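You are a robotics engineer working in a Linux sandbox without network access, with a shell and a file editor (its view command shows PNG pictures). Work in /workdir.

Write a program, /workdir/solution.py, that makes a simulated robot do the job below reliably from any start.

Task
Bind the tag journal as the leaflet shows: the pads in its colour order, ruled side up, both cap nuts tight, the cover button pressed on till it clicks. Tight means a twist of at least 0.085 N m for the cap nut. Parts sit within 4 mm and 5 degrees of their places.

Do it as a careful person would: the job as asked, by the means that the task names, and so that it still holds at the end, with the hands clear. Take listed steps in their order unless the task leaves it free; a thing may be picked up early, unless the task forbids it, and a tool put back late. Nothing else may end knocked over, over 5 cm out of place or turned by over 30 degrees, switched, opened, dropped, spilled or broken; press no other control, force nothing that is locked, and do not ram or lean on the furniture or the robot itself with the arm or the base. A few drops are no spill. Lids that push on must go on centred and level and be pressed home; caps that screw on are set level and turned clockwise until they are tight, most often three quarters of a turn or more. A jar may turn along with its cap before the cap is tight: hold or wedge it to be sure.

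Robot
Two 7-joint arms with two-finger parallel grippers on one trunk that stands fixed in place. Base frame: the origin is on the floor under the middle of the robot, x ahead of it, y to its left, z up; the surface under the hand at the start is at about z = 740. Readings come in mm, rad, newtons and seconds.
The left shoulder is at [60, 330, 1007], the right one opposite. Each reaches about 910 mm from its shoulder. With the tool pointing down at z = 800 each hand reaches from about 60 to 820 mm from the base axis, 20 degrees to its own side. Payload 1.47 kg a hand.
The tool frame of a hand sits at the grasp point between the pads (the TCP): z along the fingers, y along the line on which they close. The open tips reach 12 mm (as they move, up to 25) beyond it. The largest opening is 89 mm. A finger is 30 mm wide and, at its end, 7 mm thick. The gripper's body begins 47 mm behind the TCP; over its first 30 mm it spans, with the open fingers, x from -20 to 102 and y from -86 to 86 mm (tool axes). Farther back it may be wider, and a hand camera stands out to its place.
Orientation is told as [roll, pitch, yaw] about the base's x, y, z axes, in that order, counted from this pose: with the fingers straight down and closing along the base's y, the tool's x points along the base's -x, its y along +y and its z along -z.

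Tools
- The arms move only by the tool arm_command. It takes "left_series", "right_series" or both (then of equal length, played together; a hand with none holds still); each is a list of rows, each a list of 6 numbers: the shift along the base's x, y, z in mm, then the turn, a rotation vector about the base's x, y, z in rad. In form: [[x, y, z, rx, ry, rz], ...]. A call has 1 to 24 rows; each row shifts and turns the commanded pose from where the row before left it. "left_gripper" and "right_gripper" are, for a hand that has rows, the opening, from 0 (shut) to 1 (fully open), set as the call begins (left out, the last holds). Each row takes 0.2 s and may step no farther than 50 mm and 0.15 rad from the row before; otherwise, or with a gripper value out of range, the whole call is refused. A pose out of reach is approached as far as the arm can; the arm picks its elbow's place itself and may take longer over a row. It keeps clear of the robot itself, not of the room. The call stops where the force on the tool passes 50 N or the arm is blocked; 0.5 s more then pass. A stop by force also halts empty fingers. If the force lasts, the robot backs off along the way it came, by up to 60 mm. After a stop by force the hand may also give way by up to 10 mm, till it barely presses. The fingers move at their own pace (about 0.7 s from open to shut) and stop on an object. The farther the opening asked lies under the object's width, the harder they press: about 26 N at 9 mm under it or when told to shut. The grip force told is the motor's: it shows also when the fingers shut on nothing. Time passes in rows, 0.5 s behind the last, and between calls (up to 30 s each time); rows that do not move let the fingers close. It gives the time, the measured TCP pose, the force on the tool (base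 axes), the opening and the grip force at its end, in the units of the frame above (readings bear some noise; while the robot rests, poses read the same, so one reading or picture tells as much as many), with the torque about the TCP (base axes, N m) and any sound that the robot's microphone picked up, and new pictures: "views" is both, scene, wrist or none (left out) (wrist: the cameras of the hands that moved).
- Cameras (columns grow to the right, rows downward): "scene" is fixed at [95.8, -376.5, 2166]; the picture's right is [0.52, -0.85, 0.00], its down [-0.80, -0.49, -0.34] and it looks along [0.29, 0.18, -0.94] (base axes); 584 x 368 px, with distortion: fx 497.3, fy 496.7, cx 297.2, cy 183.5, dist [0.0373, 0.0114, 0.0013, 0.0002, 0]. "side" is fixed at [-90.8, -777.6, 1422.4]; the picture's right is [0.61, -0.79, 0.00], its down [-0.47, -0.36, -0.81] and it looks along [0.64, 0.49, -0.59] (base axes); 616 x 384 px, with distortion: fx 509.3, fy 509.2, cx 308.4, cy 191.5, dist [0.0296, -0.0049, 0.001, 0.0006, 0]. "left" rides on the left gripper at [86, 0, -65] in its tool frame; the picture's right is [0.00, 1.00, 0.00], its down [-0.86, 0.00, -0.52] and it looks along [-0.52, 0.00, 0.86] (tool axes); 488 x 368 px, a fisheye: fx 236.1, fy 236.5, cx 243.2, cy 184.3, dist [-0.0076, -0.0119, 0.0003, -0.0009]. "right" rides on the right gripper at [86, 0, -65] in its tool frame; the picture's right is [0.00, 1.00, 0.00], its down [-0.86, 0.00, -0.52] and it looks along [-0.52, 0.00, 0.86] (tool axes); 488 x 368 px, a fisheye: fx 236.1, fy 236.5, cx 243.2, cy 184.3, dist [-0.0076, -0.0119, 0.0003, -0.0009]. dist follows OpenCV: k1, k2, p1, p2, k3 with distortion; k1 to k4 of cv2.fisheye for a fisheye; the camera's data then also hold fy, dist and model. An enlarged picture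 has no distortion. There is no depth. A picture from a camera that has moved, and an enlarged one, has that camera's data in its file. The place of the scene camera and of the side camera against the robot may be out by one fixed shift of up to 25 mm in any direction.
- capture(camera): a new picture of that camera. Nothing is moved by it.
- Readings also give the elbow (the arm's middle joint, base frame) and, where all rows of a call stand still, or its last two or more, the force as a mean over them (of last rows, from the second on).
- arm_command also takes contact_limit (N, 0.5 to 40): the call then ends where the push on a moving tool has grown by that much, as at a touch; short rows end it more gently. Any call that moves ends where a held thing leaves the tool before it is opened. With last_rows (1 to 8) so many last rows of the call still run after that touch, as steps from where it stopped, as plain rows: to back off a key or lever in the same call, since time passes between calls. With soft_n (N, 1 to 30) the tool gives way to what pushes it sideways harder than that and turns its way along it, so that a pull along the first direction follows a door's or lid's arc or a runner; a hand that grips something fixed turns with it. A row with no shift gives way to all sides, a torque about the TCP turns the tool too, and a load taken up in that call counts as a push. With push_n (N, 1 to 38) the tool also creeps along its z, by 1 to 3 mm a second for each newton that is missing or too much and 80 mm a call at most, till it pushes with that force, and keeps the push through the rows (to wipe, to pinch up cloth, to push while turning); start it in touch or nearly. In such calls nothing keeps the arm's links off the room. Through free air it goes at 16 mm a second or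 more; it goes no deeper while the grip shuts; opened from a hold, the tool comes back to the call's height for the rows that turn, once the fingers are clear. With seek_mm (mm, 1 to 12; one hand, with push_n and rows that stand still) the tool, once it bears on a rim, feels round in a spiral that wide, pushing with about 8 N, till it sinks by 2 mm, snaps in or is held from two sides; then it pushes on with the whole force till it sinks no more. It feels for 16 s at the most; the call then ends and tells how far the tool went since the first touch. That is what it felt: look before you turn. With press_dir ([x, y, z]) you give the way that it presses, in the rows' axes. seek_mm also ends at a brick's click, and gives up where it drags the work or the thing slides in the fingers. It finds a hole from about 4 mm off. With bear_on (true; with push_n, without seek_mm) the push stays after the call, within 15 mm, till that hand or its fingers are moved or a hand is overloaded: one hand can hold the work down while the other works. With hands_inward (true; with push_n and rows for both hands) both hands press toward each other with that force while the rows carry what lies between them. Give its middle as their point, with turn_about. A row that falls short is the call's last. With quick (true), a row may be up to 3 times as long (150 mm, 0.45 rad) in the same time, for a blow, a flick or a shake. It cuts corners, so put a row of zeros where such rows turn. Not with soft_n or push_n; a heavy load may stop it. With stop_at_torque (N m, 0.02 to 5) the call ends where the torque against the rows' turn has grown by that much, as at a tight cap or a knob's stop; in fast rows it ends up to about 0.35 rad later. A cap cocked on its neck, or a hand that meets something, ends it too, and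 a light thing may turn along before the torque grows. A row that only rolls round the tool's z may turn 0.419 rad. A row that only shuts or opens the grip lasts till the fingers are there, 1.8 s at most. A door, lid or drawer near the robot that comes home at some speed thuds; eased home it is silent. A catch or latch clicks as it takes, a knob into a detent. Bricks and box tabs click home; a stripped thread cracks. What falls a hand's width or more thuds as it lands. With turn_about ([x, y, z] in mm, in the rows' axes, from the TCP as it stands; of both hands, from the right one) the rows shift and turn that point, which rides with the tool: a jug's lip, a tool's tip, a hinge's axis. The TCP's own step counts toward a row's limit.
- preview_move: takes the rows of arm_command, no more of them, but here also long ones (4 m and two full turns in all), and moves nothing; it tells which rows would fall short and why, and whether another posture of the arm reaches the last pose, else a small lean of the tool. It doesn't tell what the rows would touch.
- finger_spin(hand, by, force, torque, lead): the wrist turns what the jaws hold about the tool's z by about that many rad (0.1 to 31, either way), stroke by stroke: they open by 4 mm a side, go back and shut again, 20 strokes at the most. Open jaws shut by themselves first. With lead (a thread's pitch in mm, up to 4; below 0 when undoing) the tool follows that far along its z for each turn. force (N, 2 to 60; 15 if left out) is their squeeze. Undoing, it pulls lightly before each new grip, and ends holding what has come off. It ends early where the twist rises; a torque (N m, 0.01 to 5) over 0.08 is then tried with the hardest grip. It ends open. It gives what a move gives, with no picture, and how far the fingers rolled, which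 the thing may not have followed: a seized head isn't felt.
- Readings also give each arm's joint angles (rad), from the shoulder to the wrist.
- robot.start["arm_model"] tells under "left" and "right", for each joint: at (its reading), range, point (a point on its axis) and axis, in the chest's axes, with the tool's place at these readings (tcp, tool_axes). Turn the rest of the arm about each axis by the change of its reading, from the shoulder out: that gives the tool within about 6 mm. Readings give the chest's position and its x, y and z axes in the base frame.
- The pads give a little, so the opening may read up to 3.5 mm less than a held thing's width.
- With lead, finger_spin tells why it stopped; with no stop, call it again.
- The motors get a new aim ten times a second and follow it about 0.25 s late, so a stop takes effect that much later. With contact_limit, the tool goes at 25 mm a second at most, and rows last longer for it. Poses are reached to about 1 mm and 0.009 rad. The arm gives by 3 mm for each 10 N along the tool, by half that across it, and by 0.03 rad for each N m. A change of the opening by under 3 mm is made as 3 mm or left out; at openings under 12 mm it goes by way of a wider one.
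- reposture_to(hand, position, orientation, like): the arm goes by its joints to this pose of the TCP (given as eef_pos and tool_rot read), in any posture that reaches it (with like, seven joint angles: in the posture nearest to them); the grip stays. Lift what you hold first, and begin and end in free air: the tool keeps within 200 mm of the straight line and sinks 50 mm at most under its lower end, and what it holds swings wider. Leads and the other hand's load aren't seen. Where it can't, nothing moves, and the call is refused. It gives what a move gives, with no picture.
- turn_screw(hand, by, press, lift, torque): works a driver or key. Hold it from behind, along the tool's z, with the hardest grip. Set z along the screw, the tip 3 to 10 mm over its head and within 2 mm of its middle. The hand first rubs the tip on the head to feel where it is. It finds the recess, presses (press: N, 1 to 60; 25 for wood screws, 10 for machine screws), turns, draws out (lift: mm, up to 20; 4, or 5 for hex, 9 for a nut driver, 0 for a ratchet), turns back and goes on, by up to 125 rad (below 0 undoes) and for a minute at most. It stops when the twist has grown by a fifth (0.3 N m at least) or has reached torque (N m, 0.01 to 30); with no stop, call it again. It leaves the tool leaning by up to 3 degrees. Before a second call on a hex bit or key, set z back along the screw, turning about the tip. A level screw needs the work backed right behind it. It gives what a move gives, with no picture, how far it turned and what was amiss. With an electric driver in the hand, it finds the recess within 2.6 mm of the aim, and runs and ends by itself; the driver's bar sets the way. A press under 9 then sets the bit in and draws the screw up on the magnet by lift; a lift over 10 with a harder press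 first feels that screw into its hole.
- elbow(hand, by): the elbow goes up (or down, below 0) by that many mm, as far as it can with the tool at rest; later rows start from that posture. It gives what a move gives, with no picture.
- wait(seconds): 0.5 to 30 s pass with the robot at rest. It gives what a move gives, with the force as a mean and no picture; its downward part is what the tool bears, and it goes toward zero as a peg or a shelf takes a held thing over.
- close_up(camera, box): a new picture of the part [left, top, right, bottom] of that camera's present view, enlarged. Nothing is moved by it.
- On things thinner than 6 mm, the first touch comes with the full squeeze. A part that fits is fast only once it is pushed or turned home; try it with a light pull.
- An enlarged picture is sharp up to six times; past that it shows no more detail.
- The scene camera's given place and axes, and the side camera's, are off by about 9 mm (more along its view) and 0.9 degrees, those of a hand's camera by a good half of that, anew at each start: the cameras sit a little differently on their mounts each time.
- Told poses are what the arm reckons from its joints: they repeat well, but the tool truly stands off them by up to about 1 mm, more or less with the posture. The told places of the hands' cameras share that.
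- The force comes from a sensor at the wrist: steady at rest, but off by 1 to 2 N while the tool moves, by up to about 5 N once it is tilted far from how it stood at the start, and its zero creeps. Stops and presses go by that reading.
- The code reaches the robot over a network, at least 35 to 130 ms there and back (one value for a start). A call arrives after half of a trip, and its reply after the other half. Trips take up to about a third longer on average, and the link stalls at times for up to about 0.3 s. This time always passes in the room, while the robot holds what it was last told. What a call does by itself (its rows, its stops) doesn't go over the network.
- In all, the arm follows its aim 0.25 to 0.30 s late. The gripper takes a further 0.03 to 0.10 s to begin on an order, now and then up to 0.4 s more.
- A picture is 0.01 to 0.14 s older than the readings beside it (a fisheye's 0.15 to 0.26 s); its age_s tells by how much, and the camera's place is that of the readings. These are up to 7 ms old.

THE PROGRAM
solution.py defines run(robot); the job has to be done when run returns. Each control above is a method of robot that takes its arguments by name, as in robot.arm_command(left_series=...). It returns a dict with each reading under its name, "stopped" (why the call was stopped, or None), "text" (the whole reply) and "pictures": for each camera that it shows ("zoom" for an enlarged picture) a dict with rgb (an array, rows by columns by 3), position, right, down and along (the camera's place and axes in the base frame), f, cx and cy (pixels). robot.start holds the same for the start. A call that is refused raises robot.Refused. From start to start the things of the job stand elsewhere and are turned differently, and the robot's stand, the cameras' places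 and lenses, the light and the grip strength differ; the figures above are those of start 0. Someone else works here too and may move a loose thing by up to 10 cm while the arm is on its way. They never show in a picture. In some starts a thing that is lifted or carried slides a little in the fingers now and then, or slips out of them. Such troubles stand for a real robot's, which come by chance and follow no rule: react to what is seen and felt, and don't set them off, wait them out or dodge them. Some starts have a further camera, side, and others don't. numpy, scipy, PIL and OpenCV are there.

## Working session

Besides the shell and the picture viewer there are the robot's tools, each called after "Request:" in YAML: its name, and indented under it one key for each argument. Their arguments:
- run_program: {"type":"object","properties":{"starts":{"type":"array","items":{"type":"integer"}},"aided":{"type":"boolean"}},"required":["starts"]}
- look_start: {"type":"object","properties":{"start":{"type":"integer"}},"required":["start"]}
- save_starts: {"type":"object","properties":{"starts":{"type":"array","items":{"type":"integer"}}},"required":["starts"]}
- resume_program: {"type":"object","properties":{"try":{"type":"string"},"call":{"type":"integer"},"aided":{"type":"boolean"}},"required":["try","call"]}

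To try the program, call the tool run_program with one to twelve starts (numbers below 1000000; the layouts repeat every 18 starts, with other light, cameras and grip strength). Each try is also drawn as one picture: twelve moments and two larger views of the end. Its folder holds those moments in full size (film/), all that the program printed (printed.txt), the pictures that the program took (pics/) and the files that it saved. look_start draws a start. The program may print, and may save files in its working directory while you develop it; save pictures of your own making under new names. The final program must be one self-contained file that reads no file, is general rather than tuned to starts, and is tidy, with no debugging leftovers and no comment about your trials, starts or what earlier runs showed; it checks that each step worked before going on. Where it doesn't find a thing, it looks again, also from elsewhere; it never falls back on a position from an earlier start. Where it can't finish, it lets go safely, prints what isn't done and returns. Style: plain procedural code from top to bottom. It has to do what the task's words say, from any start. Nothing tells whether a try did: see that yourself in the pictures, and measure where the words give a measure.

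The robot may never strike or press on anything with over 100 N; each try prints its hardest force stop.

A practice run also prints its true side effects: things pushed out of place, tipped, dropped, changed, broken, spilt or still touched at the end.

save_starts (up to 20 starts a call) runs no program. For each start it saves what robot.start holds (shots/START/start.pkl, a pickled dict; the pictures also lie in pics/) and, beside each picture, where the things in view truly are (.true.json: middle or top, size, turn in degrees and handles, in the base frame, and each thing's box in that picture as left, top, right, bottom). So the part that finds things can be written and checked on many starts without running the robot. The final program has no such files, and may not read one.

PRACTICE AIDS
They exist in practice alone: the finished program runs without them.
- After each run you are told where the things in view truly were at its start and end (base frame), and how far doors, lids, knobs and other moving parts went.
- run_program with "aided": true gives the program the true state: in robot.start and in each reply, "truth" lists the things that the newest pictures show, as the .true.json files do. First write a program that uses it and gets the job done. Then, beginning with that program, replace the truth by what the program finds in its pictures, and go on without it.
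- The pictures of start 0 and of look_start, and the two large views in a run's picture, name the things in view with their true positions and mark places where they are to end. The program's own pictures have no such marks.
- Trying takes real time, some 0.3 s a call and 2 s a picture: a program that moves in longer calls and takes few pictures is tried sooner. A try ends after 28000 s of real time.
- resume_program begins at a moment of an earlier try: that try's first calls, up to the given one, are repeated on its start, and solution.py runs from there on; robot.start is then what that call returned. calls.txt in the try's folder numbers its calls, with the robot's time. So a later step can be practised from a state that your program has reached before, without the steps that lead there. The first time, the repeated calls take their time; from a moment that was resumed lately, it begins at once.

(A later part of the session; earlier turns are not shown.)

View /workdir/tmp/m.png

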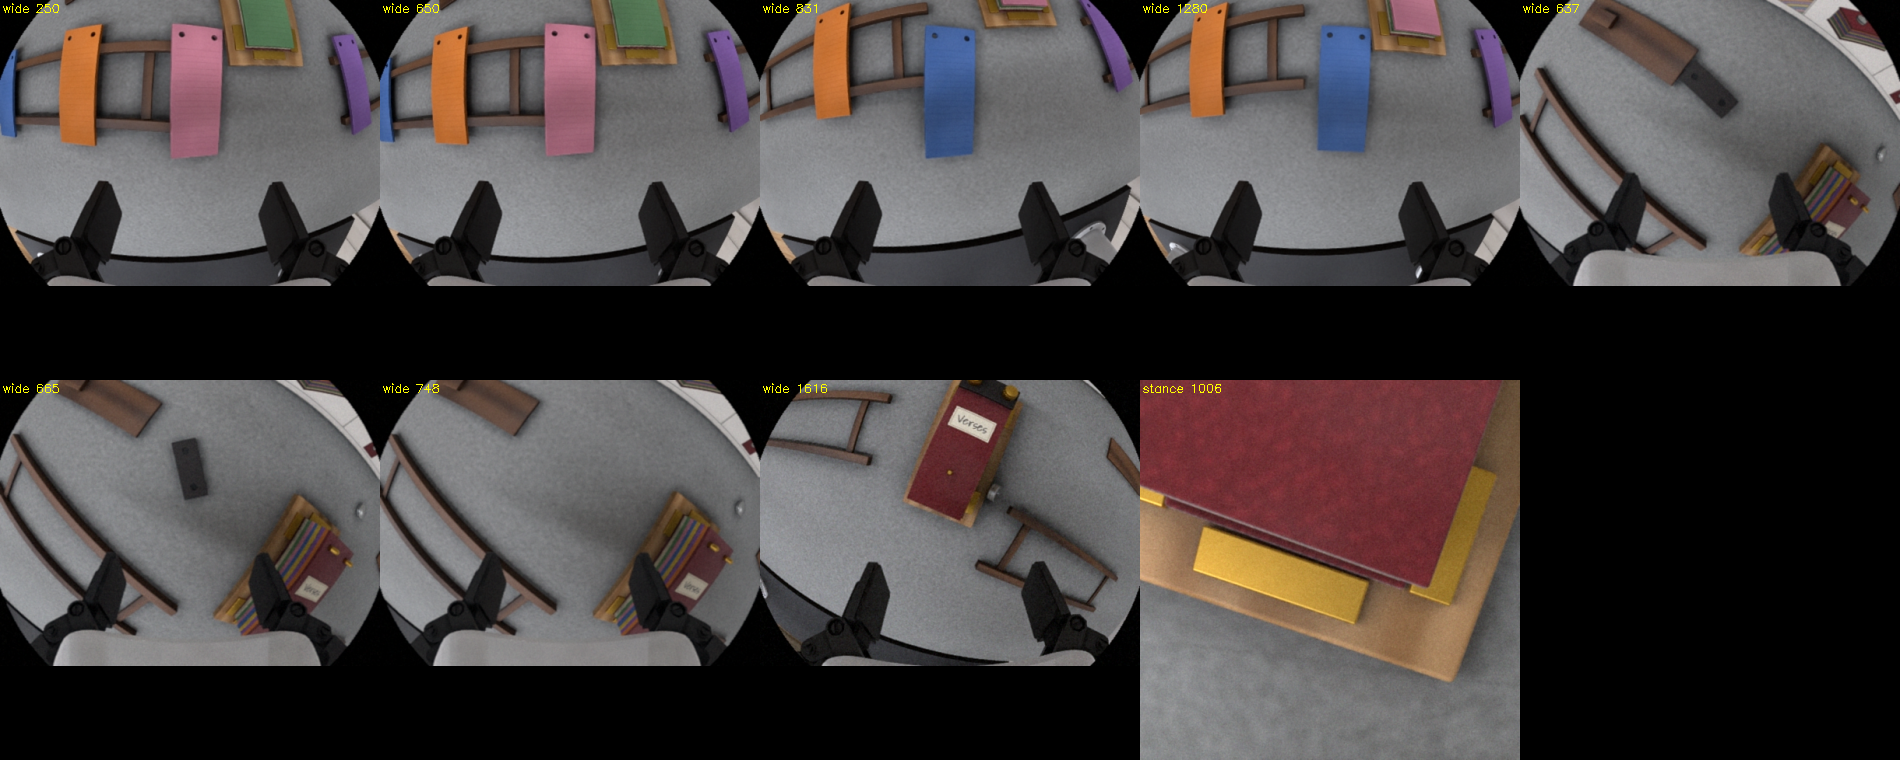

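```bash
cd /workdir && wc -l dev/sol.py && sed -n 1,420p dev/sol.py
```

```text
1144 dev/sol.py
"""Binds the tag journal: the pads in the leaflet's order, cover, strip, cap nuts, cover button.

A pose is [x, y, z, heading, tilt, roll] in the base frame. A hand's own frame has x towards its
camera and z up its wrist; a part's has its origin on the top outline and x towards its holes.
"""
import itertools
import re

import cv2
import numpy as np
from scipy.optimize import least_squares
from scipy.signal import fftconvolve
from scipy.spatial.transform import Rotation

TABLE = 740.0
CRADLE_TOP = 751.0
BOARD_TOP = 756.0
POST_TOP = 815.0
TRAVEL = 875.0
OPEN = 88.8
TIGHT, SNUG = 0.1, 0.15   # the twist that a nut has to reach, and the most that it is given
SHOULDERS = {"left": np.array([60, 330, 1007.0]), "right": np.array([60, -330, 1007.0])}
PARKED = {"left": np.array([380, 540, 1020, 0, 0, 0.0]), "right": np.array([380, -540, 1020, 0, 0, 0.0])}
HAND_BOXES = [((-20, 20), (-75, 75), (47, 65)), ((-32, 32), (-50, 50), (65, 160)), ((60, 104), (-12, 12), (55, 90)),
              ((-48, -28), (-25, 25), (85, 125)), ((-55, 55), (-55, 55), (160, 300))]
HAND = np.array([p for box in HAND_BOXES for p in itertools.product(*(np.linspace(*side, 5) for side in box))])
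BETWEEN_JAWS = np.array([1, 0, 1, 0, 1, 0])   # the parts of a held thing's pose that the jaws leave free
NUDGES = ((0, 0), (0, 0), (0, 1.2), (0, -1.2), (1.2, 0), (-1.2, 0))
UNSEEN = np.array([5000, 0, TABLE, 0, 0, 0])

# Length, width and height of the top outline of each kind of part.
SIZES = {"pad": (147, 56, 6), "cover": (150, 58, 4), "strip": (24, 58, 5), "crosswise strip": (58, 24, 5),
         "button": (22, 22, 8.5), "leaning button": (22, 22, 8.5),
         "nut": (14, 14, 13), "lying nut": (14, 14, 7), "upturned nut": (14, 14, 14)}
# Where the fingertips go: ahead of the part's middle and above its underside.
HOLDS = {"pad": (3.5, 0.3), "cover": (4, 0.3), "strip": (-4, 0.7), "crosswise strip": (0, 0.7),
         "button": (0, 2), "leaning button": (0, 0), "nut": (0, 4), "lying nut": (10, 1), "upturned nut": (10, 4)}
HOLES = {"pad": 61.5, "cover": 62.0, "strip": 0.0}
RIMS = {"nut": 6.25, "button": 10.85, "post": 2.62, "stud": 1.8}
RED, BRASS, BLACK = np.array([0.32, -0.45, -0.38]), np.array([0.36, 0.11, -0.65]), np.array([-0.2, -0.25, -0.27])

NOW = {}      # the robot's latest readings
AIM = {}      # the pose last commanded, by hand
LENS = {}     # each hand's camera, in the hand's frame
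WHITE = {}    # each camera's colour cast
HELD = {}     # the kind of part that a hand holds, and its pose in the hand's frame
SURVEY = []   # the latest pictures of the whole table
LEADS = {}    # where to look for a part, by name
CAPPED = []   # the posts that have their nut
FAILED = []   # poses at which taking or setting down a part did not work
SCENE = {"leaflet": UNSEEN, "journal": UNSEEN}


class Setback(Exception):
    """A step did not work out."""


# Geometry

def wrap(angle):
    return (angle + np.pi) % (2 * np.pi) - np.pi


def axes(pose):
    return Rotation.from_euler("ZYX", [pose[3], -pose[4], pose[5]]).as_matrix()


def place(pose, points):
    return pose[:3] + np.asarray(points, float) @ axes(pose).T


def local(pose, points):
    return (np.asarray(points, float) - pose[:3]) @ axes(pose)


def pose_of(position, matrix, near=0.0):
    heading, tilt, roll = Rotation.from_matrix(matrix).as_euler("ZYX")
    return np.r_[position, near + wrap(heading - near), -tilt, roll]


def compose(outer, inner):
    return pose_of(place(outer, inner[:3]), axes(outer) @ axes(inner), outer[3] + inner[3])


def inverse(pose):
    return pose_of(-pose[:3] @ axes(pose), axes(pose).T)


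def raised(pose, by):
    return pose + [0, 0, by, 0, 0, 0]


def grid(centre, half, step):
    ticks = np.arange(-half, half + 1e-6, step)
    return np.stack(np.broadcast_arrays(centre[0] + ticks[:, None], centre[1] + ticks[None, :], centre[2]), -1)


def bearing(hand, point):
    return np.arctan2(point[1] - SHOULDERS[hand][1], point[0] - SHOULDERS[hand][0])


def tip(width):
    """How far the fingertips reach beyond the TCP at this opening."""
    return np.sqrt(55 ** 2 - (35.5 - (OPEN - width) / 2) ** 2) - 29.7


def strain(hand, pose):
    """Nought for an easy pose, more where the wrist is nearly straight, infinite out of reach."""
    fingers = -axes(pose)[:, 2]
    wrist = pose[:3] - 247 * fingers - SHOULDERS[hand]
    aside = wrist - (wrist @ fingers) * fingers
    wrist -= 76 * aside / np.linalg.norm(aside)
    span, azimuth = np.linalg.norm(wrist), np.arctan2(wrist[1], wrist[0])
    if not 150 < span < 646 or abs(pose[3] - azimuth) > 2.65:
        return np.inf
    slope = np.arcsin(wrist[2] / span) - np.arccos((span ** 2 + 351 ** 2 - 300 ** 2) / (702 * span)) - 0.22
    _, sideways, upward = fingers @ axes([0, 0, 0, azimuth, slope, 0])
    return 5 * max(0, 0.35 - np.hypot(sideways, min(upward, 0))) + max(0, span - 630) / 4


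def leaflet_gap(points):
    x, y, z = local(SCENE["leaflet"], points).T
    return np.max([0.5 * z - 0.866 * x, np.abs(y) - 210, z - 265], 0)


def beside_journal(points):
    x, y, _ = local(SCENE["journal"], points).T
    return np.maximum(np.abs(x + 62) - 75, np.abs(y) - 30)


def journal_gap(points):
    x, y, z = local(SCENE["journal"], points).T
    return np.minimum(np.maximum(beside_journal(points), z),
                      np.max([np.abs(x) - 7, np.abs(y) - 25, points[:, 2] - POST_TOP - 6], 0))


def resting(kind, point):
    """The point at about the height that such a part has there: on the journal, its cradle or the table."""
    beside = beside_journal(point[:3])
    if beside < 4:
        return np.r_[point[:2], SCENE["journal"][2] + 8]
    return np.r_[point[:2], TABLE + 16 if kind in HOLES else (CRADLE_TOP if beside < 17 else TABLE) + 8]


def finger_points(width):
    across = [side * (width / 2 + thick) for side in (-1, 1) for thick in (0, 7, 14)]
    return np.array(list(itertools.product((-15, -5, 5, 15), across, (-tip(width), 0, 20, 40))))


def risk(hand, pose, width):
    """What speaks against a pose: strain on the arm, nearness to leaflet and journal, earlier failures."""
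    points = place(pose, np.vstack([HAND, finger_points(width)]))
    cradle_gap = np.maximum(beside_journal(points) - 17, 3 * (points[:, 2] - CRADLE_TOP))
    gap = min(leaflet_gap(points).min() - 8, journal_gap(points).min() + 2, cradle_gap.min() + 6)
    failures = sum(np.linalg.norm(pose[:3] - old[:3]) < 8 and np.cos(2 * (pose[3] - old[3])) > 0.7 for old in FAILED)
    return strain(hand, pose) + max(0, 15 - gap) / 8 + 3 * failures if gap > 0 else np.inf


# Moving

def told(hand):
    position = np.array(NOW[hand + "_eef_pos"], float)
    matrix = Rotation.from_euler("xyz", NOW[hand + "_tool_rot"]).as_matrix() * [-1, -1, 1]
    return pose_of(position, matrix, AIM[hand][3] if hand in AIM else 0)


def note(hand, reply):
    """Keep the readings of a call that leaves the hand where it sees fit."""
    NOW.update(reply)
    AIM[hand] = told(hand)
    return reply


def steps(start, end, length):
    change = end - start
    count = max(np.linalg.norm(change[:3]) / length, np.abs(change[3:]).sum() / 0.14)
    return np.linspace(start, end, int(np.ceil(count - 1e-6)) + 1)


def go(robot, hand, *goals, width=None, still=1, touch=None):
    """Move through the poses; with touch, only till the push has grown by that many newtons."""
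    rows = []
    for goal in goals:
        poses = steps(AIM[hand], goal, 5 if touch else 40)
        rows += [np.r_[b[:3] - a[:3], Rotation.from_matrix(axes(b) @ axes(a).T).as_rotvec()].tolist()
                 for a, b in zip(poses, poses[1:])]
        AIM[hand] = goal
    rows += [[0.0] * 6] * still
    options = {"contact_limit": touch} if touch else {}
    if width is not None:
        options[hand + "_gripper"] = min(1.0, float(width) / OPEN)
    for first in range(0, len(rows), 24):
        NOW.update(robot.arm_command(**{hand + "_series": rows[first:first + 24]}, **options))
        log("  go", hand, told(hand), np.array(NOW[hand + "_joint angles"]), NOW[hand + "_width"], NOW[hand + "_wrist_force"], NOW["stopped"] and NOW["stopped"][:110], [l for l in NOW["text"].split("\n") if "heard" in l or "reach" in l])  # dev
        if NOW["stopped"] or "out of reach" in NOW["text"]:
            note(hand, NOW)
            if touch and "as much as was asked" in NOW["text"]:
                return
            raise Setback((NOW["stopped"] or "a pose is out of reach").split(";")[0])
    AIM[hand] = (AIM[hand] + told(hand)) / 2


def lifted(hand, pose):
    """The pose raised clear of the things on the table; a held part stays low, so that it cannot fall far."""
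    if hand not in HELD:
        return raised(pose, max(0, TRAVEL - pose[2]))
    kind, held = HELD[hand]
    length, width, height = SIZES[kind]
    underside = place(held, rectangle(length, width, 6)[:, :3] - [0, 0, height])
    points = place(pose, np.vstack([HAND, finger_points(width), underside]))
    floor = np.clip(POST_TOP + 45 - 2 * beside_journal(points), TABLE + 38, POST_TOP + 15)
    return raised(pose, max(0, (floor - points[:, 2]).max()))


def drawn_back(pose):
    """The pose, if need be taken back towards the robot till the hand can pass the leaflet."""
    beyond = local(SCENE["leaflet"], pose[:3])[0] + 60
    return pose - max(0, beyond) * np.r_[axes(SCENE["leaflet"])[:, 0], 0, 0, 0]


def park(robot, hand):
    """Take the hand out of the way and give the arm its usual posture back."""
    if np.linalg.norm(AIM[hand][:3] - PARKED[hand][:3]) > 5:
        high = raised(AIM[hand], max(0, TRAVEL + 60 - AIM[hand][2]))
        go(robot, hand, lifted(hand, AIM[hand]), drawn_back(high))
        reply = robot.reposture_to(hand=hand, position=PARKED[hand][:3].tolist(), orientation=[0, 0, np.pi],
                                   like=[-0.5, -0.3, 0, 2.3, 0, 1.2, -0.5])
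        AIM[hand] = PARKED[hand]
        note(hand, reply)
        log("  park", hand, told(hand), np.array(NOW[hand + "_joint angles"]), NOW["stopped"])  # dev


def travel(robot, hand, goal, width=None, still=4):
    """Go to a pose over the tops of things, with the other hand out of the way."""
    park(robot, "left" if hand == "right" else "right")
    start = AIM[hand]
    near = np.linalg.norm(goal[:2] - start[:2]) < 30 and abs(goal[3] - start[3]) < 0.2
    corners = [start, goal] if near else [start, drawn_back(start), drawn_back(goal), goal]
    way = [lifted(hand, pose) for a, b in zip(corners, corners[1:]) for pose in steps(a, b, 30)]
    go(robot, hand, *way, goal, width=width, still=still)


def viewpoint(hand, eye, heading, tilt):
    pose = np.r_[0, 0, 0, heading, tilt, 0]
    pose[:3] = eye - place(pose, LENS[hand]["position"])
    return pose


def go_above(robot, hand, point, height, heading):
    """Bring the camera over a point, or as nearly as the arm and the leaflet allow."""
    options = []
    for tilt, back, turn in itertools.product((0.25, 0.45, 0.65, 0.85), (0, 40, 80), (0, -0.7, 0.7, -1.4, 1.4)):
        azimuth = bearing(hand, point)
        eye = point + [-back * np.cos(azimuth), -back * np.sin(azimuth), height]
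        pose = viewpoint(hand, eye, heading + turn, tilt)
        options.append((risk(hand, pose, OPEN) + strain(hand, lifted(hand, pose)) + tilt + back / 30 + abs(turn) / 2, pose))
    cost, pose = min(options, key=lambda option: option[0])
    if cost < np.inf:
        travel(robot, hand, pose, OPEN)
    return cost < np.inf


# Pictures

def project(pic, points):
    x, y, z = np.moveaxis((points - pic["position"]) @ pic["axes"], -1, 0)
    if pic.get("model") == "fisheye":
        radius = np.hypot(x, y) + 1e-9
        angle = np.arctan2(radius, z)
        scale = angle * np.polyval([*pic["dist"][::-1], 1], angle ** 2) / radius
    else:
        scale = 1 / np.maximum(z, 1e-3)
    return np.stack([pic["cx"] + pic["f"] * x * scale, pic["cy"] + pic.get("fy", pic["f"]) * y * scale], -1)


def sample(pic, points):
    uv = project(pic, points).astype(np.float32)
    return cv2.remap(pic["rgb"], uv[..., 0], uv[..., 1], cv2.INTER_LINEAR, borderMode=cv2.BORDER_REPLICATE)


def in_view(pic, points):
    """Which points the picture shows, leaving out where a whole one has the gripper in it."""
    u, v = np.moveaxis(project(pic, points), -1, 0)
    rows, columns = pic["rgb"].shape[:2]
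    seen = (u > 2) & (v > 2) & (u < columns - 3) & (v < rows - 3)
    if pic.get("model") == "fisheye":
        u, v = u - pic["cx"], v - pic["cy"]
        seen &= (np.hypot(u, v) < 0.95 * pic["f"]) & ((v < 36) | (np.abs(u) < 75) & (v < 110))
    return seen


def remounted(pic, error):
    return dict(pic, position=pic["position"] + pic["axes"] @ error[:3],
                axes=pic["axes"] @ Rotation.from_rotvec(error[3:]).as_matrix())


def prepared(raw):
    left, _, right = np.linalg.svd(np.stack([raw["right"], raw["down"], raw["along"]], 1))
    return dict(raw, axes=left @ right, cx=raw["cx"] - 0.5, cy=raw["cy"] - 0.5, rgb=raw["rgb"].astype(np.float32))


def picture(robot, hand, point=None, half=0):
    """A picture of the hand's camera, or a close-up of what lies within half of a point."""
    if point is None:
        raw = robot.capture(camera=hand)["pictures"][hand]
    else:
        lens, point = LENS[hand], local(told(hand), point)
        rows, columns = lens["rgb"].shape[:2]
        size = int(np.clip(lens["f"] * half / np.linalg.norm(point - lens["position"]), 25, rows / 2))
        u, v = np.clip(project(lens, point), size, [columns - size, rows - size]).astype(int).tolist()
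        raw = robot.close_up(camera=hand, box=[u - size, v - size, u + size, v + size])["pictures"]["zoom"]
    pic = remounted(prepared(raw), LENS[hand]["error"])
    if hand not in WHITE:
        points = grid([*pic["position"][:2], TABLE], 300, 4)
        grey = np.median(sample(pic, points)[in_view(pic, points)], 0)
        WHITE[hand] = grey / grey.mean()
    return dict(pic, rgb=pic["rgb"] / WHITE[hand], hand=hand)


def tones(pic, points):
    """Colours of the picture at a grid of points: nought on the bare table, brightness counting little."""
    level = np.log(sample(pic, points) + 2)
    light = level.mean(-1, keepdims=True)
    grey = np.exp(-((level - light) ** 2).sum(-1) / 0.01) * in_view(pic, points) + 1e-9
    level -= np.median(light[grey >= np.percentile(grey, 90) / 2])
    return level - 0.75 * level.mean(-1, keepdims=True)


def rings(pic, points, radius):
    """How well a circle of this radius round each point of a grid lies on edges."""
    image = cv2.GaussianBlur(np.sqrt(sample(pic, points) + 4), (0, 0), 1.0)
    gx, gy = np.gradient(image, axis=(0, 1))
    strength = (gx ** 2 + gy ** 2).sum(-1)
    field = ((gx + 1j * gy) ** 2).sum(-1) / (strength + 8 * np.median(strength) + 1e-9)
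    radius /= np.linalg.norm(points[0, 1] - points[0, 0])
    ticks = np.arange(-int(radius + 4), int(radius + 4) + 1)
    offset = ticks[:, None] + 1j * ticks[None, :]
    kernel = np.exp(-0.8 * (np.abs(offset) - radius) ** 2)
    return fftconvolve(field, kernel / kernel.sum() * np.exp(-2j * np.angle(offset)), "same").real


def candidates(pic, kind, colour, centre, half):
    """Scores and rough poses of what looks like such a part, on the level plane through centre."""
    length, width, _ = SIZES[kind]
    step = min(length, width) / 14
    points = grid(centre, half, step)
    tone = tones(pic, points)
    headings = np.radians(np.arange(-90, 90, 3)) if kind in HOLES else [0]
    if kind == "button":
        plain = cv2.blur(np.linalg.norm(tone - tone.mean(-1, keepdims=True).clip(0), axis=-1), (9, 9)) < 0.2
        scores = [rings(pic, points, width / 2) * plain * in_view(pic, points)]
    else:
        leeway, unlike = {"nut": 0.35, "strip": 0.12}.get(kind, 0.17), tone - colour
        if kind == "strip":
            unlike -= unlike.mean(-1, keepdims=True).clip(None, 0)
        alike = np.exp(-(np.linalg.norm(unlike, axis=-1) / leeway) ** 4) * in_view(pic, points)
        offsets = grid([0, 0, 0], step * (int(np.hypot(length, width) / 2 / step) + 5), step)
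        scores = []
        for heading in headings:
            x, y, _ = np.moveaxis(np.abs(local(np.r_[0, 0, 0, heading, 0, 0], offsets)), -1, 0)
            if kind == "nut":
                out, margin, weight = (np.hypot(x, y) - width / 2) / step, 4, 2
            else:
                out, margin, weight = np.maximum(x - length / 2, y - width / 2) / step, 2, 1
            inside, band = np.clip(0.5 - out, 0, 1), np.clip(1.5 - np.abs(out - margin), 0, 1)
            scores.append(fftconvolve(alike, inside / inside.sum() - weight * band / band.sum(), "same"))
    best, which = np.max(scores, 0), np.argmax(scores, 0)
    peaks = (best == cv2.dilate(best, np.ones((15, 15)))) & (best > 0.3)
    return [(score, np.r_[point, headings[k], 0, 0])
            for score, point, k in zip(best[peaks], points[peaks], which[peaks])]


def circle(x, y, radius, count):
    angle = np.linspace(0, 2 * np.pi, count, endpoint=False)
    normal = np.stack([np.cos(angle), np.sin(angle), 0 * angle], 1)
    return np.c_[[x, y, 0] + radius * normal, normal]


def rectangle(length, width, gap):
    xs = np.arange(gap - length / 2, length / 2 - gap / 2, gap)
    ys = np.arange(gap - width / 2, width / 2 - gap / 2, gap)
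    return np.array([[x, side * width / 2, 0, 0, side, 0] for side in (-1, 1) for x in xs]
                    + [[side * length / 2, y, 0, side, 0, 0] for side in (-1, 1) for y in ys], float)


def outline(kind):
    """Points on the edges of a part seen from above, each with the direction that leads off the part."""
    if kind in RIMS:
        return circle(0, 0, RIMS[kind], 60)
    holes = [circle(HOLES[kind], y, 3.25, 24) * [1, 1, 1, -1, -1, -1] for y in (-18, 18)]
    return np.vstack([rectangle(*SIZES[kind][:2], 2), *holes])


def trace(pic, line, pose, depth, slack):
    """Sight lines to the strongest edge near each point of an outline, and how exact each is.

    For a plate, which has walls of some depth, edges count most where its own colour ends.
    """
    eye = local(pose, pic["position"]) - line[:, :3]
    pixel = np.linalg.norm(eye, axis=1).mean() / pic["f"]
    wall = np.maximum((eye * line[:, 3:]).sum(1), 0) / eye[:, 2] * depth
    offsets, step = np.linspace(-slack - 3 * pixel, slack + 3 * pixel, 61, retstep=True)
    points = place(pose, line[:, None, :3] + line[:, None, 3:] * offsets[:, None])
    profile = cv2.GaussianBlur(np.sqrt(sample(pic, points) + 4), (0, 0), sigmaX=0.8 * pixel / step, sigmaY=0.8)
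    inner, outer = (profile[:, np.clip(np.arange(61) + round(side * 3 * pixel / step), 0, 60)] for side in (-1, 1))
    strength = np.linalg.norm(np.gradient(profile, axis=1), axis=2)
    if depth:
        tint = np.log(inner / np.median(profile[:, 0], 0))
        strength *= 0.1 + np.exp(-((tint - 0.75 * tint.mean(-1, keepdims=True)) ** 2).sum(-1) / 0.012)
    strongest = np.arange(len(line)), strength.argmax(1)
    seen = in_view(pic, points[strongest]) & (strongest[1] % 60 > 0)
    if depth:
        seen &= np.linalg.norm(outer - inner, axis=2)[strongest] > 0.3
    doubt = np.where(seen, np.hypot(0.5 * pixel + 0.05, 0.4 * wall), np.inf)
    return (points[strongest] - pic["position"]) @ pic["axes"], doubt


def fit(pics, line, pose, spread, slack, depth=0, mount_spread=(0,) * 6):
    """Lay an outline on the edges in the pictures. Gives its pose, the share that agrees and the camera's error."""
    spread = np.r_[spread, 0.1, mount_spread]
```

```bash
cd /workdir && sed -n 420,800p dev/sol.py
```

```text
    spread = np.r_[spread, 0.1, mount_spread]
    free = spread > 0
    first = np.r_[pose, np.zeros(7)]
    state = first.copy()

    def misfit(change, soft):
        state[free] = first[free] + change * spread[free]
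        gaps = []
        for pic, (sight, doubt) in zip(pics, traces):
            pic = remounted(pic, state[7:])
            eye, sight = local(state, pic["position"]), sight @ pic["axes"].T @ axes(state)
            hit = eye - sight * eye[2] / sight[:, 2:]
            gaps.append((((hit - line[:, :3]) * line[:, 3:]).sum(1) - state[6]) / doubt)
        gaps = np.concatenate(gaps)
        return np.r_[np.sign(gaps) * soft * np.sqrt(np.log1p((gaps / soft) ** 2)), 2 * change]

    change = np.zeros(free.sum())
    for reach, soft in ((slack, 4), (slack / 2, 2), (slack / 5, 1), (slack / 8, 1)):
        traces = [trace(remounted(pic, state[7:]), line, state, depth, reach) for pic in pics]
        change = least_squares(misfit, change, args=[soft]).x
    traced = np.isfinite(np.concatenate([doubt for _, doubt in traces]))
    agree = traced & (np.abs(misfit(change, 100)[:len(traced)]) < 1.5)
    keep("fit", pics[0], line=line, more=pics[1:2], pose=pose, end=state[:6].copy(), agree=agree, spread=spread, slack=slack, depth=depth)  # dev
    return state[:6], agree.mean(), state[7:]


def clutter(pics, centre, half, step):
    """A grid of points on the table, and which of them are not seen to be bare."""
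    points = grid([*centre[:2], TABLE], half, step)
    bare = [(np.linalg.norm(tones(pic, points), axis=-1) < 0.2) & in_view(pic, points) for pic in pics]
    return points, ~np.any(bare, 0)


# The table, the leaflet and the journal

def survey(robot):
    """Take pictures of the whole table from above."""
    pics = []
    for hand, y, order in (("left", 150, 1), ("right", -550, 1), ("right", -200, -1)):
        for x, tilt in ((430, 0.25), (600, 0.35), (720, 0.55))[::order]:
            travel(robot, hand, viewpoint(hand, [x, y, 1100], 0, tilt), OPEN)
            pics.append(picture(robot, hand))
            keep("survey", pics[-1])  # dev
    SURVEY[:] = pics


def find_leaflet():
    """Pose of the middle of the leaflet's lower edge, where the table turns white."""
    best, pose = 0.12, None
    for pic, heading in itertools.product(SURVEY, np.radians(np.arange(-30, 31, 1.5))):
        if pic["position"][0] < 660:
            continue
        points = place(np.r_[850, -150, TABLE, heading, 0, 0], grid([0, 0, 0], 500, 2.5)[140:-140])
        light = np.log(sample(pic, points).mean(-1) + 2)
        rise = np.clip(np.roll(light, -1, 0) - np.roll(light, 2, 0), -0.25, 0.25) * in_view(pic, points)
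        score = cv2.filter2D(rise[2:-1], -1, np.r_[-np.ones(12), np.ones(169), -np.ones(12)][None]) / 169
        if score.max() > best:
            best = score.max()
            pose = np.r_[points[2:-1][np.unravel_index(score.argmax(), score.shape)], heading, 0, 0]
    log("leaflet", pose, best)  # dev
    if pose is None:
        raise Setback("the leaflet is not found")
    return pose


def read_leaflet(robot):
    """The pads that the leaflet's panels 2 to 8 put on, as (name, kind, colour)."""
    leaflet = SCENE["leaflet"]
    eye = place(leaflet, [min(-90, 730 - leaflet[0]), 0, 440])
    travel(robot, "right", viewpoint("right", eye, leaflet[3], 0.75))
    pic, face = picture(robot, "right"), leaflet + [0, 0, 0, 0, np.radians(60), 0]
    keep("read", pic, face=face)  # dev
    swatch = np.array([[0.7 * (a + b), 0.7 * (b - a), 0] for a in range(-14, 15, 2) for b in (-3, -1, 1, 3)])
    middles = np.array([[[232 - 88 * (k // 5), 165 - 81 * (k % 5), 0]] for k in range(1, 8)])
    best = -np.inf
    for shift in grid([0, 0, 0], 24, 2).reshape(-1, 3):
        level = np.log(sample(pic, place(face, middles + shift + swatch)) + 2)
        tint = level - level.mean(-1, keepdims=True)
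        usual = np.median(tint, 1, keepdims=True)
        score = (np.linalg.norm(usual, axis=-1) - np.linalg.norm(tint - usual, axis=-1)).mean()
        if score > best:
            paper = np.log(sample(pic, place(face, middles + shift + 0.4 * swatch + [16, 20, 0])) + 2)
            best, ink = score, np.median(level, 1) - np.median(paper, 1)
    colours = ink - 0.75 * ink.mean(1, keepdims=True) + 0.15
    log("read", best, colours.ravel())  # dev
    if min(np.linalg.norm(a - b) for a, b in itertools.combinations(colours, 2)) < 0.15:
        raise Setback("the leaflet's colours cannot be told apart")
    return [(f"pad {k + 1}", "pad", colour) for k, colour in enumerate(colours)]


def spot(pic, kind, colour, centre, half):
    """Candidates on table, cradle and journal, without the leaflet's drawings and the nuts that are on."""
    found = []
    for level in {resting(kind, place(SCENE["journal"], [0, y, 0]))[2] for y in (0, 40, 100)}:
        for score, pose in candidates(pic, kind, colour, [*centre[:2], level], half):
            sight = np.linspace(pose[:3], pic["position"], 60)
            borne = level in [resting(kind, point)[2] for point in grid(pose, 12, 12).reshape(-1, 3)]
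            hidden = journal_gap(sight)[sight[:, 2] < SCENE["journal"][2]].min(initial=9) < 3 and kind not in HOLES
            capped = any(np.linalg.norm(sight - post, axis=1).min() < 11 for post in CAPPED)
            if borne and not hidden and not capped and leaflet_gap(sight).min() > 5:
                found.append((score, pose))
    return found


def ranked(found, kind):
    """Candidates, the likeliest first and one to a place."""
    poses = []
    for _, pose in sorted(found, key=lambda option: -option[0]):
        if all(np.linalg.norm(pose[:2] - other[:2]) > 0.5 * SIZES[kind][1] + 15 for other in poses):
            poses.append(pose)
    return poses


def sightings(kind, colour):
    """Where the survey shows something like this part."""
    return ranked([found for pic in SURVEY for found in spot(pic, kind, colour, pic["position"], 260)], kind)[:7]


def facing(pic, kind, pose):
    """The pose of a plate with x towards the end that has the holes."""
    marks = []
    for end in (HOLES[kind], -HOLES[kind]):
        right, between, left = (np.log(sample(pic, place(pose, grid([end, y, 0], 3, 1))) + 2) for y in (-18, 0, 18))
        marks.append(min(np.abs(side - np.median(between, (0, 1))).mean() for side in (left, right)))
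    log("facing", np.array(marks))  # dev
    return pose if marks[0] >= marks[1] else compose(pose, np.r_[0, 0, 0, np.pi, 0, 0])


def calibrate(robot, hand, pads):
    """Find how the hand's camera sits on its mount, from several views of one pad on its rest."""
    handy = SHOULDERS[hand][:2] * 0.6 + [480, 0]
    seen = [(colour, pose) for _, kind, colour in pads for pose in sightings(kind, colour)[:1]]
    for colour, pose in sorted(seen, key=lambda pad: np.linalg.norm(pad[1][:2] - handy))[:3]:
        pics, pose = [], np.r_[pose[:2], TABLE + 20, pose[3:]]
        for x, y, z, turn, tilt in ((0, 0, 190, 0, 0.25), (0, -60, 200, 1.57, 0.55), (0, 0, 190, 1.57, 0.2),
                                    (0, 0, 280, 0, 0.3), (70, 0, 200, 0, 0), (0, 0, 190, -1.57, 0.2),
                                    (0, 60, 200, -1.57, 0.55)):
            view = viewpoint(hand, place(pose, [x, y, z]), pose[3] + turn, tilt)
            if risk(hand, view, OPEN) < 1:
                travel(robot, hand, view)
                pics.append(picture(robot, hand, pose[:3], 100))
        found = candidates(pics[0], "pad", colour, pose[:3], 130) if len(pics) > 4 else []
        if found:
            pose = max(found, key=lambda option: option[0])[1]
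            rough, _, _ = fit(pics[:1], outline("pad")[:-48], pose, [10, 10, 10, 0.1, 0.02, 0.02], 10, 6)
            pose[3] = facing(pics[0], "pad", rough)[3]
            pose, agree, error = fit(pics, outline("pad"), pose, [10, 10, 0.3, 0.05, 0.01, 0.01], 18, 6,
                                     [5, 5, 5, 0.01, 0.01, 0.01])
            log("calibrate", hand, len(pics), pose, agree, error * [1, 1, 1, 1000, 1000, 1000])  # dev
            if agree > 0.8:
                LENS[hand] = dict(remounted(LENS[hand], error), error=error)
                SURVEY[:] = [remounted(pic, error) if pic["hand"] == hand else pic for pic in SURVEY]
                return
    raise Setback(f"the {hand} camera could not be checked against a pad")


def find_pin(robot, kind, point, half):
    """Where a post or the cover's stud stands, seen from straight above."""
    for height in (66, 50, 80, 66):
        travel(robot, "right", viewpoint("right", np.r_[point[:2], TRAVEL + height], 0, 0))
        pic, points = picture(robot, "right", point, half + 6), grid(point, half + 4, 0.2)
        score = rings(pic, points, RIMS[kind])[20:-20, 20:-20]
        rough = points[20:-20, 20:-20][np.unravel_index(score.argmax(), score.shape)]
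        pose, agree, _ = fit([pic], outline(kind), np.r_[rough, 0, 0, 0], [1, 1, 0, 0, 0, 0], 1.2)
        log("pin", kind, pose[:3], score.max(), agree)  # dev
        if score.max() > 0.5 and agree > 0.7:
            if np.linalg.norm(pose[:2] - point[:2]) < 3:
                return pose[:3]
            point = pose[:3]
    raise Setback(f"the {kind} is not seen")


def find_posts(robot, half=5):
    """Measure the journal's pose: between its two posts, on top of what is bound so far."""
    journal = SCENE["journal"]
    right, left = [find_pin(robot, "post", np.r_[place(journal, [0, y, 0])[:2], POST_TOP - 2], half) for y in (-18, 18)]
    if abs(np.linalg.norm(left - right) - 36) > 1:
        raise Setback("the posts are not seen clearly")
    journal[:2] = (right + left)[:2] / 2
    journal[3] = np.arctan2(right[0] - left[0], left[1] - right[1])
    log("journal", journal, np.linalg.norm(left - right))  # dev


def warmth(pose):
    """How warm in colour the survey shows the surroundings of a board."""
    pic = min(SURVEY, key=lambda pic: np.linalg.norm(pic["position"][:2] - pose[:2]))
    offsets = grid([0, 0, 0], 100, 4)
    beside = (np.abs(np.abs(offsets[..., 1]) - 38) < 4) & (np.abs(offsets[..., 0]) < 75)
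    return np.median(tones(pic, place(pose, offsets))[beside] @ [1, 0, -1])


def find_journal(robot):
    """The back board is the red board that has the cradle's wood and brass all round it."""
    SCENE["journal"] = UNSEEN
    boards = sightings("cover", RED)
    if not boards:
        raise Setback("the back board is not found")
    board = max(boards, key=warmth)
    SCENE["journal"] = np.r_[place(board, [HOLES["cover"], 0, 0])[:2], BOARD_TOP, board[3], 0, 0]
    find_posts(robot, 12)


def get_ready(robot):
    """Look round, read the leaflet, check the cameras and find the journal. Gives the pads in order."""
    survey(robot)
    SCENE["leaflet"] = find_leaflet()
    pads = read_leaflet(robot)
    for hand in ("left", "right"):
        if not LENS[hand]["error"].any():
            calibrate(robot, hand, pads)
    SCENE["leaflet"] = find_leaflet()
    find_journal(robot)
    return pads


# Finding a part

def brass_patch(pic, rough):
    """The middle of a patch of brass as wide as a nut, or None; a grid of points there and which show brass."""
    points = grid(rough, 18, 0.2)
    level = cv2.GaussianBlur(np.log(sample(pic, points) + 2), (0, 0), 1)
    brass = cv2.morphologyEx((level[..., 1] - level[..., 2] > 0.5).astype(np.uint8), cv2.MORPH_CLOSE, np.ones((5, 5)))
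    cv2.drawContours(brass, cv2.findContours(brass, cv2.RETR_EXTERNAL, cv2.CHAIN_APPROX_SIMPLE)[0], -1, 1, -1)
    inside = cv2.distanceTransform(np.pad(brass, 1), cv2.DIST_L2, 5)[1:-1, 1:-1] * 0.2
    log("blob", inside.max())  # dev
    middle = points[inside > inside.max() - 0.5].mean(0) if 5.3 < inside.max() < 10 else None
    return middle, points, brass > 0


def nut_stance(pics, rough):
    """Whether a nut stands, lies (its knurls show, x towards the cap) or is upturned, and its rough pose."""
    middle, points, brass = brass_patch(pics[0], rough)
    if middle is None:
        return None, None
    pose, distance = np.r_[middle, 0, 0, 0], np.linalg.norm(points - middle, axis=-1)
    light = cv2.GaussianBlur(np.log(sample(pics[0], points)[..., 1] + 2), (0, 0), 1)
    gx, gy = np.gradient(light, 0.2)
    stripes = ((gx + 1j * gy) ** 2)[distance < 4.5].mean()
    hollow = light[(distance > 3.5) & (distance < 5.5)].mean() - light[distance < 2].mean()
    kind = "lying nut" if abs(stripes) > 0.04 else "upturned nut" if hollow > 0.22 else "nut"
    if kind == "lying nut":
        pose[3] = np.angle(-stripes) / 2
        x, y, _ = np.moveaxis(local(pose, points), -1, 0)
        brass &= distance < 10
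        x -= np.percentile(x[brass], [1, 99]).mean()
        ahead, behind = (brass[(np.abs(x - end) < 0.6) & (np.abs(y) > 4)].sum() for end in (5.2, -5.2))
        log("ends", ahead, behind)  # dev
        pose[3] += np.pi * (ahead > behind)
    other = brass_patch(pics[1], middle)[0] if len(pics) > 1 else None
    if other is not None:
        base = (pics[1]["position"] - pics[0]["position"])[:2]
        parallax = (middle - other)[:2] @ base / (base @ base)
        pose[:3] += (pics[0]["position"] - middle) * parallax / (1 + parallax)
    pose[2] = max(pose[2], TABLE + 7) + SIZES[kind][2] - 7
    log("stance", kind, abs(stripes), hollow, pose)  # dev
    return kind, pose


def is_ruled(pic, pose):
    """Whether fine lines run across the face of a pad."""
    face = np.log(sample(pic, place(pose, grid([0, 0, 0], 20, 0.25))).mean(-1) + 2)
    fine = (face - cv2.GaussianBlur(face, (0, 0), 4))[8:-8, 8:-8]
    return fine.mean(1).std() > 1.6 * fine.mean(0).std()


def measure(pics, kind, rough):
    """The kind and the pose of the part in close-ups from above, or None if they do not show one."""
    if kind == "nut":
        keep("stance", pics[0], more=pics[1:], rough=rough)  # dev
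        kind, rough = nut_stance(pics, rough)
        if kind != "nut":
            return kind and (kind, rough)
    if kind in HOLES:
        line, spread, slack, depth = outline(kind)[:-48], [5, 5, 10, 0.1, 0.1, 0.1], SIZES[kind][0] / 30 + 3, SIZES[kind][2]
    else:
        line, spread, slack, depth = outline(kind), [5, 5, 10, 0, 0, 0], 2, 0
    fits = []
    leaning = [(10, 0.4, 0), (10, -0.4, 0), (15, 0.7, 0), (0, 0, 0.4), (0, 0, -0.4)] * (kind in HOLES)
    for rise, tilt, roll in [(0, 0, 0), (8, 0, 0), (-8, 0, 0), (16, 0, 0), *leaning]:
        pose, agree, _ = fit(pics[:1], line, rough + [0, 0, rise, 0, tilt, roll], spread, slack, depth)
        if len(pics) > 1:
            pose, both, _ = fit(pics, line, pose, spread, slack, depth)
            agree = (agree + both) / 2
        fits.append((pose, agree))
        if agree > 0.85:
            break
    pose, agree = max(fits, key=lambda result: result[1])
    log("measure", kind, pose, np.array([f[1] for f in fits]))  # dev
    if kind == "pad" and agree > 0.6 and not is_ruled(pics[0], pose):
        raise Setback("its ruled side is not up")
    if kind == "strip" and abs(pose[4]) < 0.2:
        pose[4] = 0
    if kind in HOLES:
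        return (kind, facing(pics[0], kind, pose)) if agree > 0.6 else None
    pose[2] = max(pose[2], TABLE + SIZES[kind][2])
    if kind == "button" and 0.55 < agree < 0.85 and clutter(SURVEY, pose, 20, 2)[1].mean() > 0.1:
        return "leaning button", np.r_[pose[:2], rough[2] + 4, 0, 0, 0]
    return (kind, pose) if agree > (0.55 if kind == "button" else 0.4) else None


def inspect(robot, part, guess, mistaken):
    """Look closely where a part is thought to be. Gives its kind, its pose and a picture, or None."""
    _, kind, colour = part
    large = kind in ("pad", "cover")
    for _ in range(5):
        point = resting(kind, guess)
        left, right = (np.linalg.norm(point[:2] - shoulder[:2]) for shoulder in SHOULDERS.values())
        hand = "right" if right < max(left, 700) else "left"
        heading = bearing(hand, point)
        if large:
            heading += wrap(2 * (guess[3] - heading)) / 2
        if not go_above(robot, hand, point, 195 if large else 165, heading):
            return None
        pic = picture(robot, hand)
        keep("wide", pic, part=part, point=point)  # dev
        found = ranked([(score - np.linalg.norm(pose[:2] - point[:2]) / 400, pose)
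                        for score, pose in spot(pic, kind, colour, point, 200 if large else 140)
                        if all(np.linalg.norm(pose[:2] - other[:2]) > 12 for other in mistaken)], kind)
        log("inspect", part[0], point, [f[:4] for f in found[:2]])  # dev
        if not found:
            return None
        guess = found[0]
        if np.linalg.norm(guess[:2] - point[:2]) < 12:
            point = guess[:3]
            pics = [picture(robot, hand, guess[:3], 88 if large else 42)]
            aside = place(np.r_[point, heading, 0, 0], [-15, 50, 0])
            if kind in ("strip", "nut") and go_above(robot, hand, aside, 165, heading):
                pics.append(picture(robot, hand, guess[:3], 42))
            result = measure(pics, kind, guess)
            if result:
                return *result, pic
            mistaken.append(guess)
    return None


def locate(robot, part):
    """Follow the leads to a part, then what the survey shows, then a new survey."""
    name, kind, colour = part
    leads, mistaken = LEADS[name], []
    for source in ("leads", "survey", "new survey"):
        if source == "new survey":
            survey(robot)
            mistaken.clear()
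        if source != "leads":
            leads += sightings(kind, colour)
        while leads:
            result = inspect(robot, part, leads.pop(0), mistaken)
            if result:
                leads[:] = [result[1]]
                return result
    raise Setback("it is not found")


# Handling a part

def grasps(kind, pose, pic):
    """Ways to take a part, as (cost, hand, hand's pose, part's kind and pose, whether it can go straight on)."""
    if kind == "strip":
        yield from grasps("crosswise strip", compose(pose, np.r_[0, 0, 0, np.pi / 2, 0, 0]), pic)
    length, width, height = SIZES[kind]
    usual, above = HOLDS[kind]
    if kind in HOLES and pose[2] > TABLE + 23:
        above = 1.8
    points, busy = clutter([pic], pose, 60, 1)
    crowding = 4 if length == width else 10 * (pose[2] - height < TABLE + 9)
    rolled = 10 * (abs(pose[5]) > 0.18 and pose[2] < TABLE + 30)
    turns = np.radians(np.arange(-180, 180, 15 if length == width else 180))
    shifts = [(tilt, usual) for tilt in (0, 0.3, 0.45, 0.6, 0.75, 0.9, 1.05)]
    shifts += [(0, side * (10 + length // 10)) for side in (-1, 1)]
    for hand, turn, (tilt, ahead) in itertools.product(SHOULDERS, turns, shifts):
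        turned = compose(pose, np.r_[0, 0, 0, turn, 0, 0])
        askew = bool(turn) and kind in ("pad", "cover", "lying nut")
        corner = min(15, 2 / np.tan(tilt)) if tilt else 15 - ahead
        fingertip = compose(turned, np.r_[-corner, 0, above - height, 0, tilt, 0])
        grasp = compose(fingertip, np.r_[15, 0, tip(width), 0, 0, 0])
        twist = wrap(grasp[3] - bearing(hand, grasp))
        grasp[3] = bearing(hand, grasp) + twist
        plain = tilt == 0 and ahead == usual and not askew
        direct = plain and hand == "right" and (kind in HOLES or kind in RIMS)
        cells = place(grasp, finger_points(width + 12)[::4])[:, :2] - points[0, 0, :2]
        cost = (risk(hand, grasp, width + 12) + strain(hand, lifted(hand, grasp)) + 2 * tilt + 0.1 * abs(twist)
```

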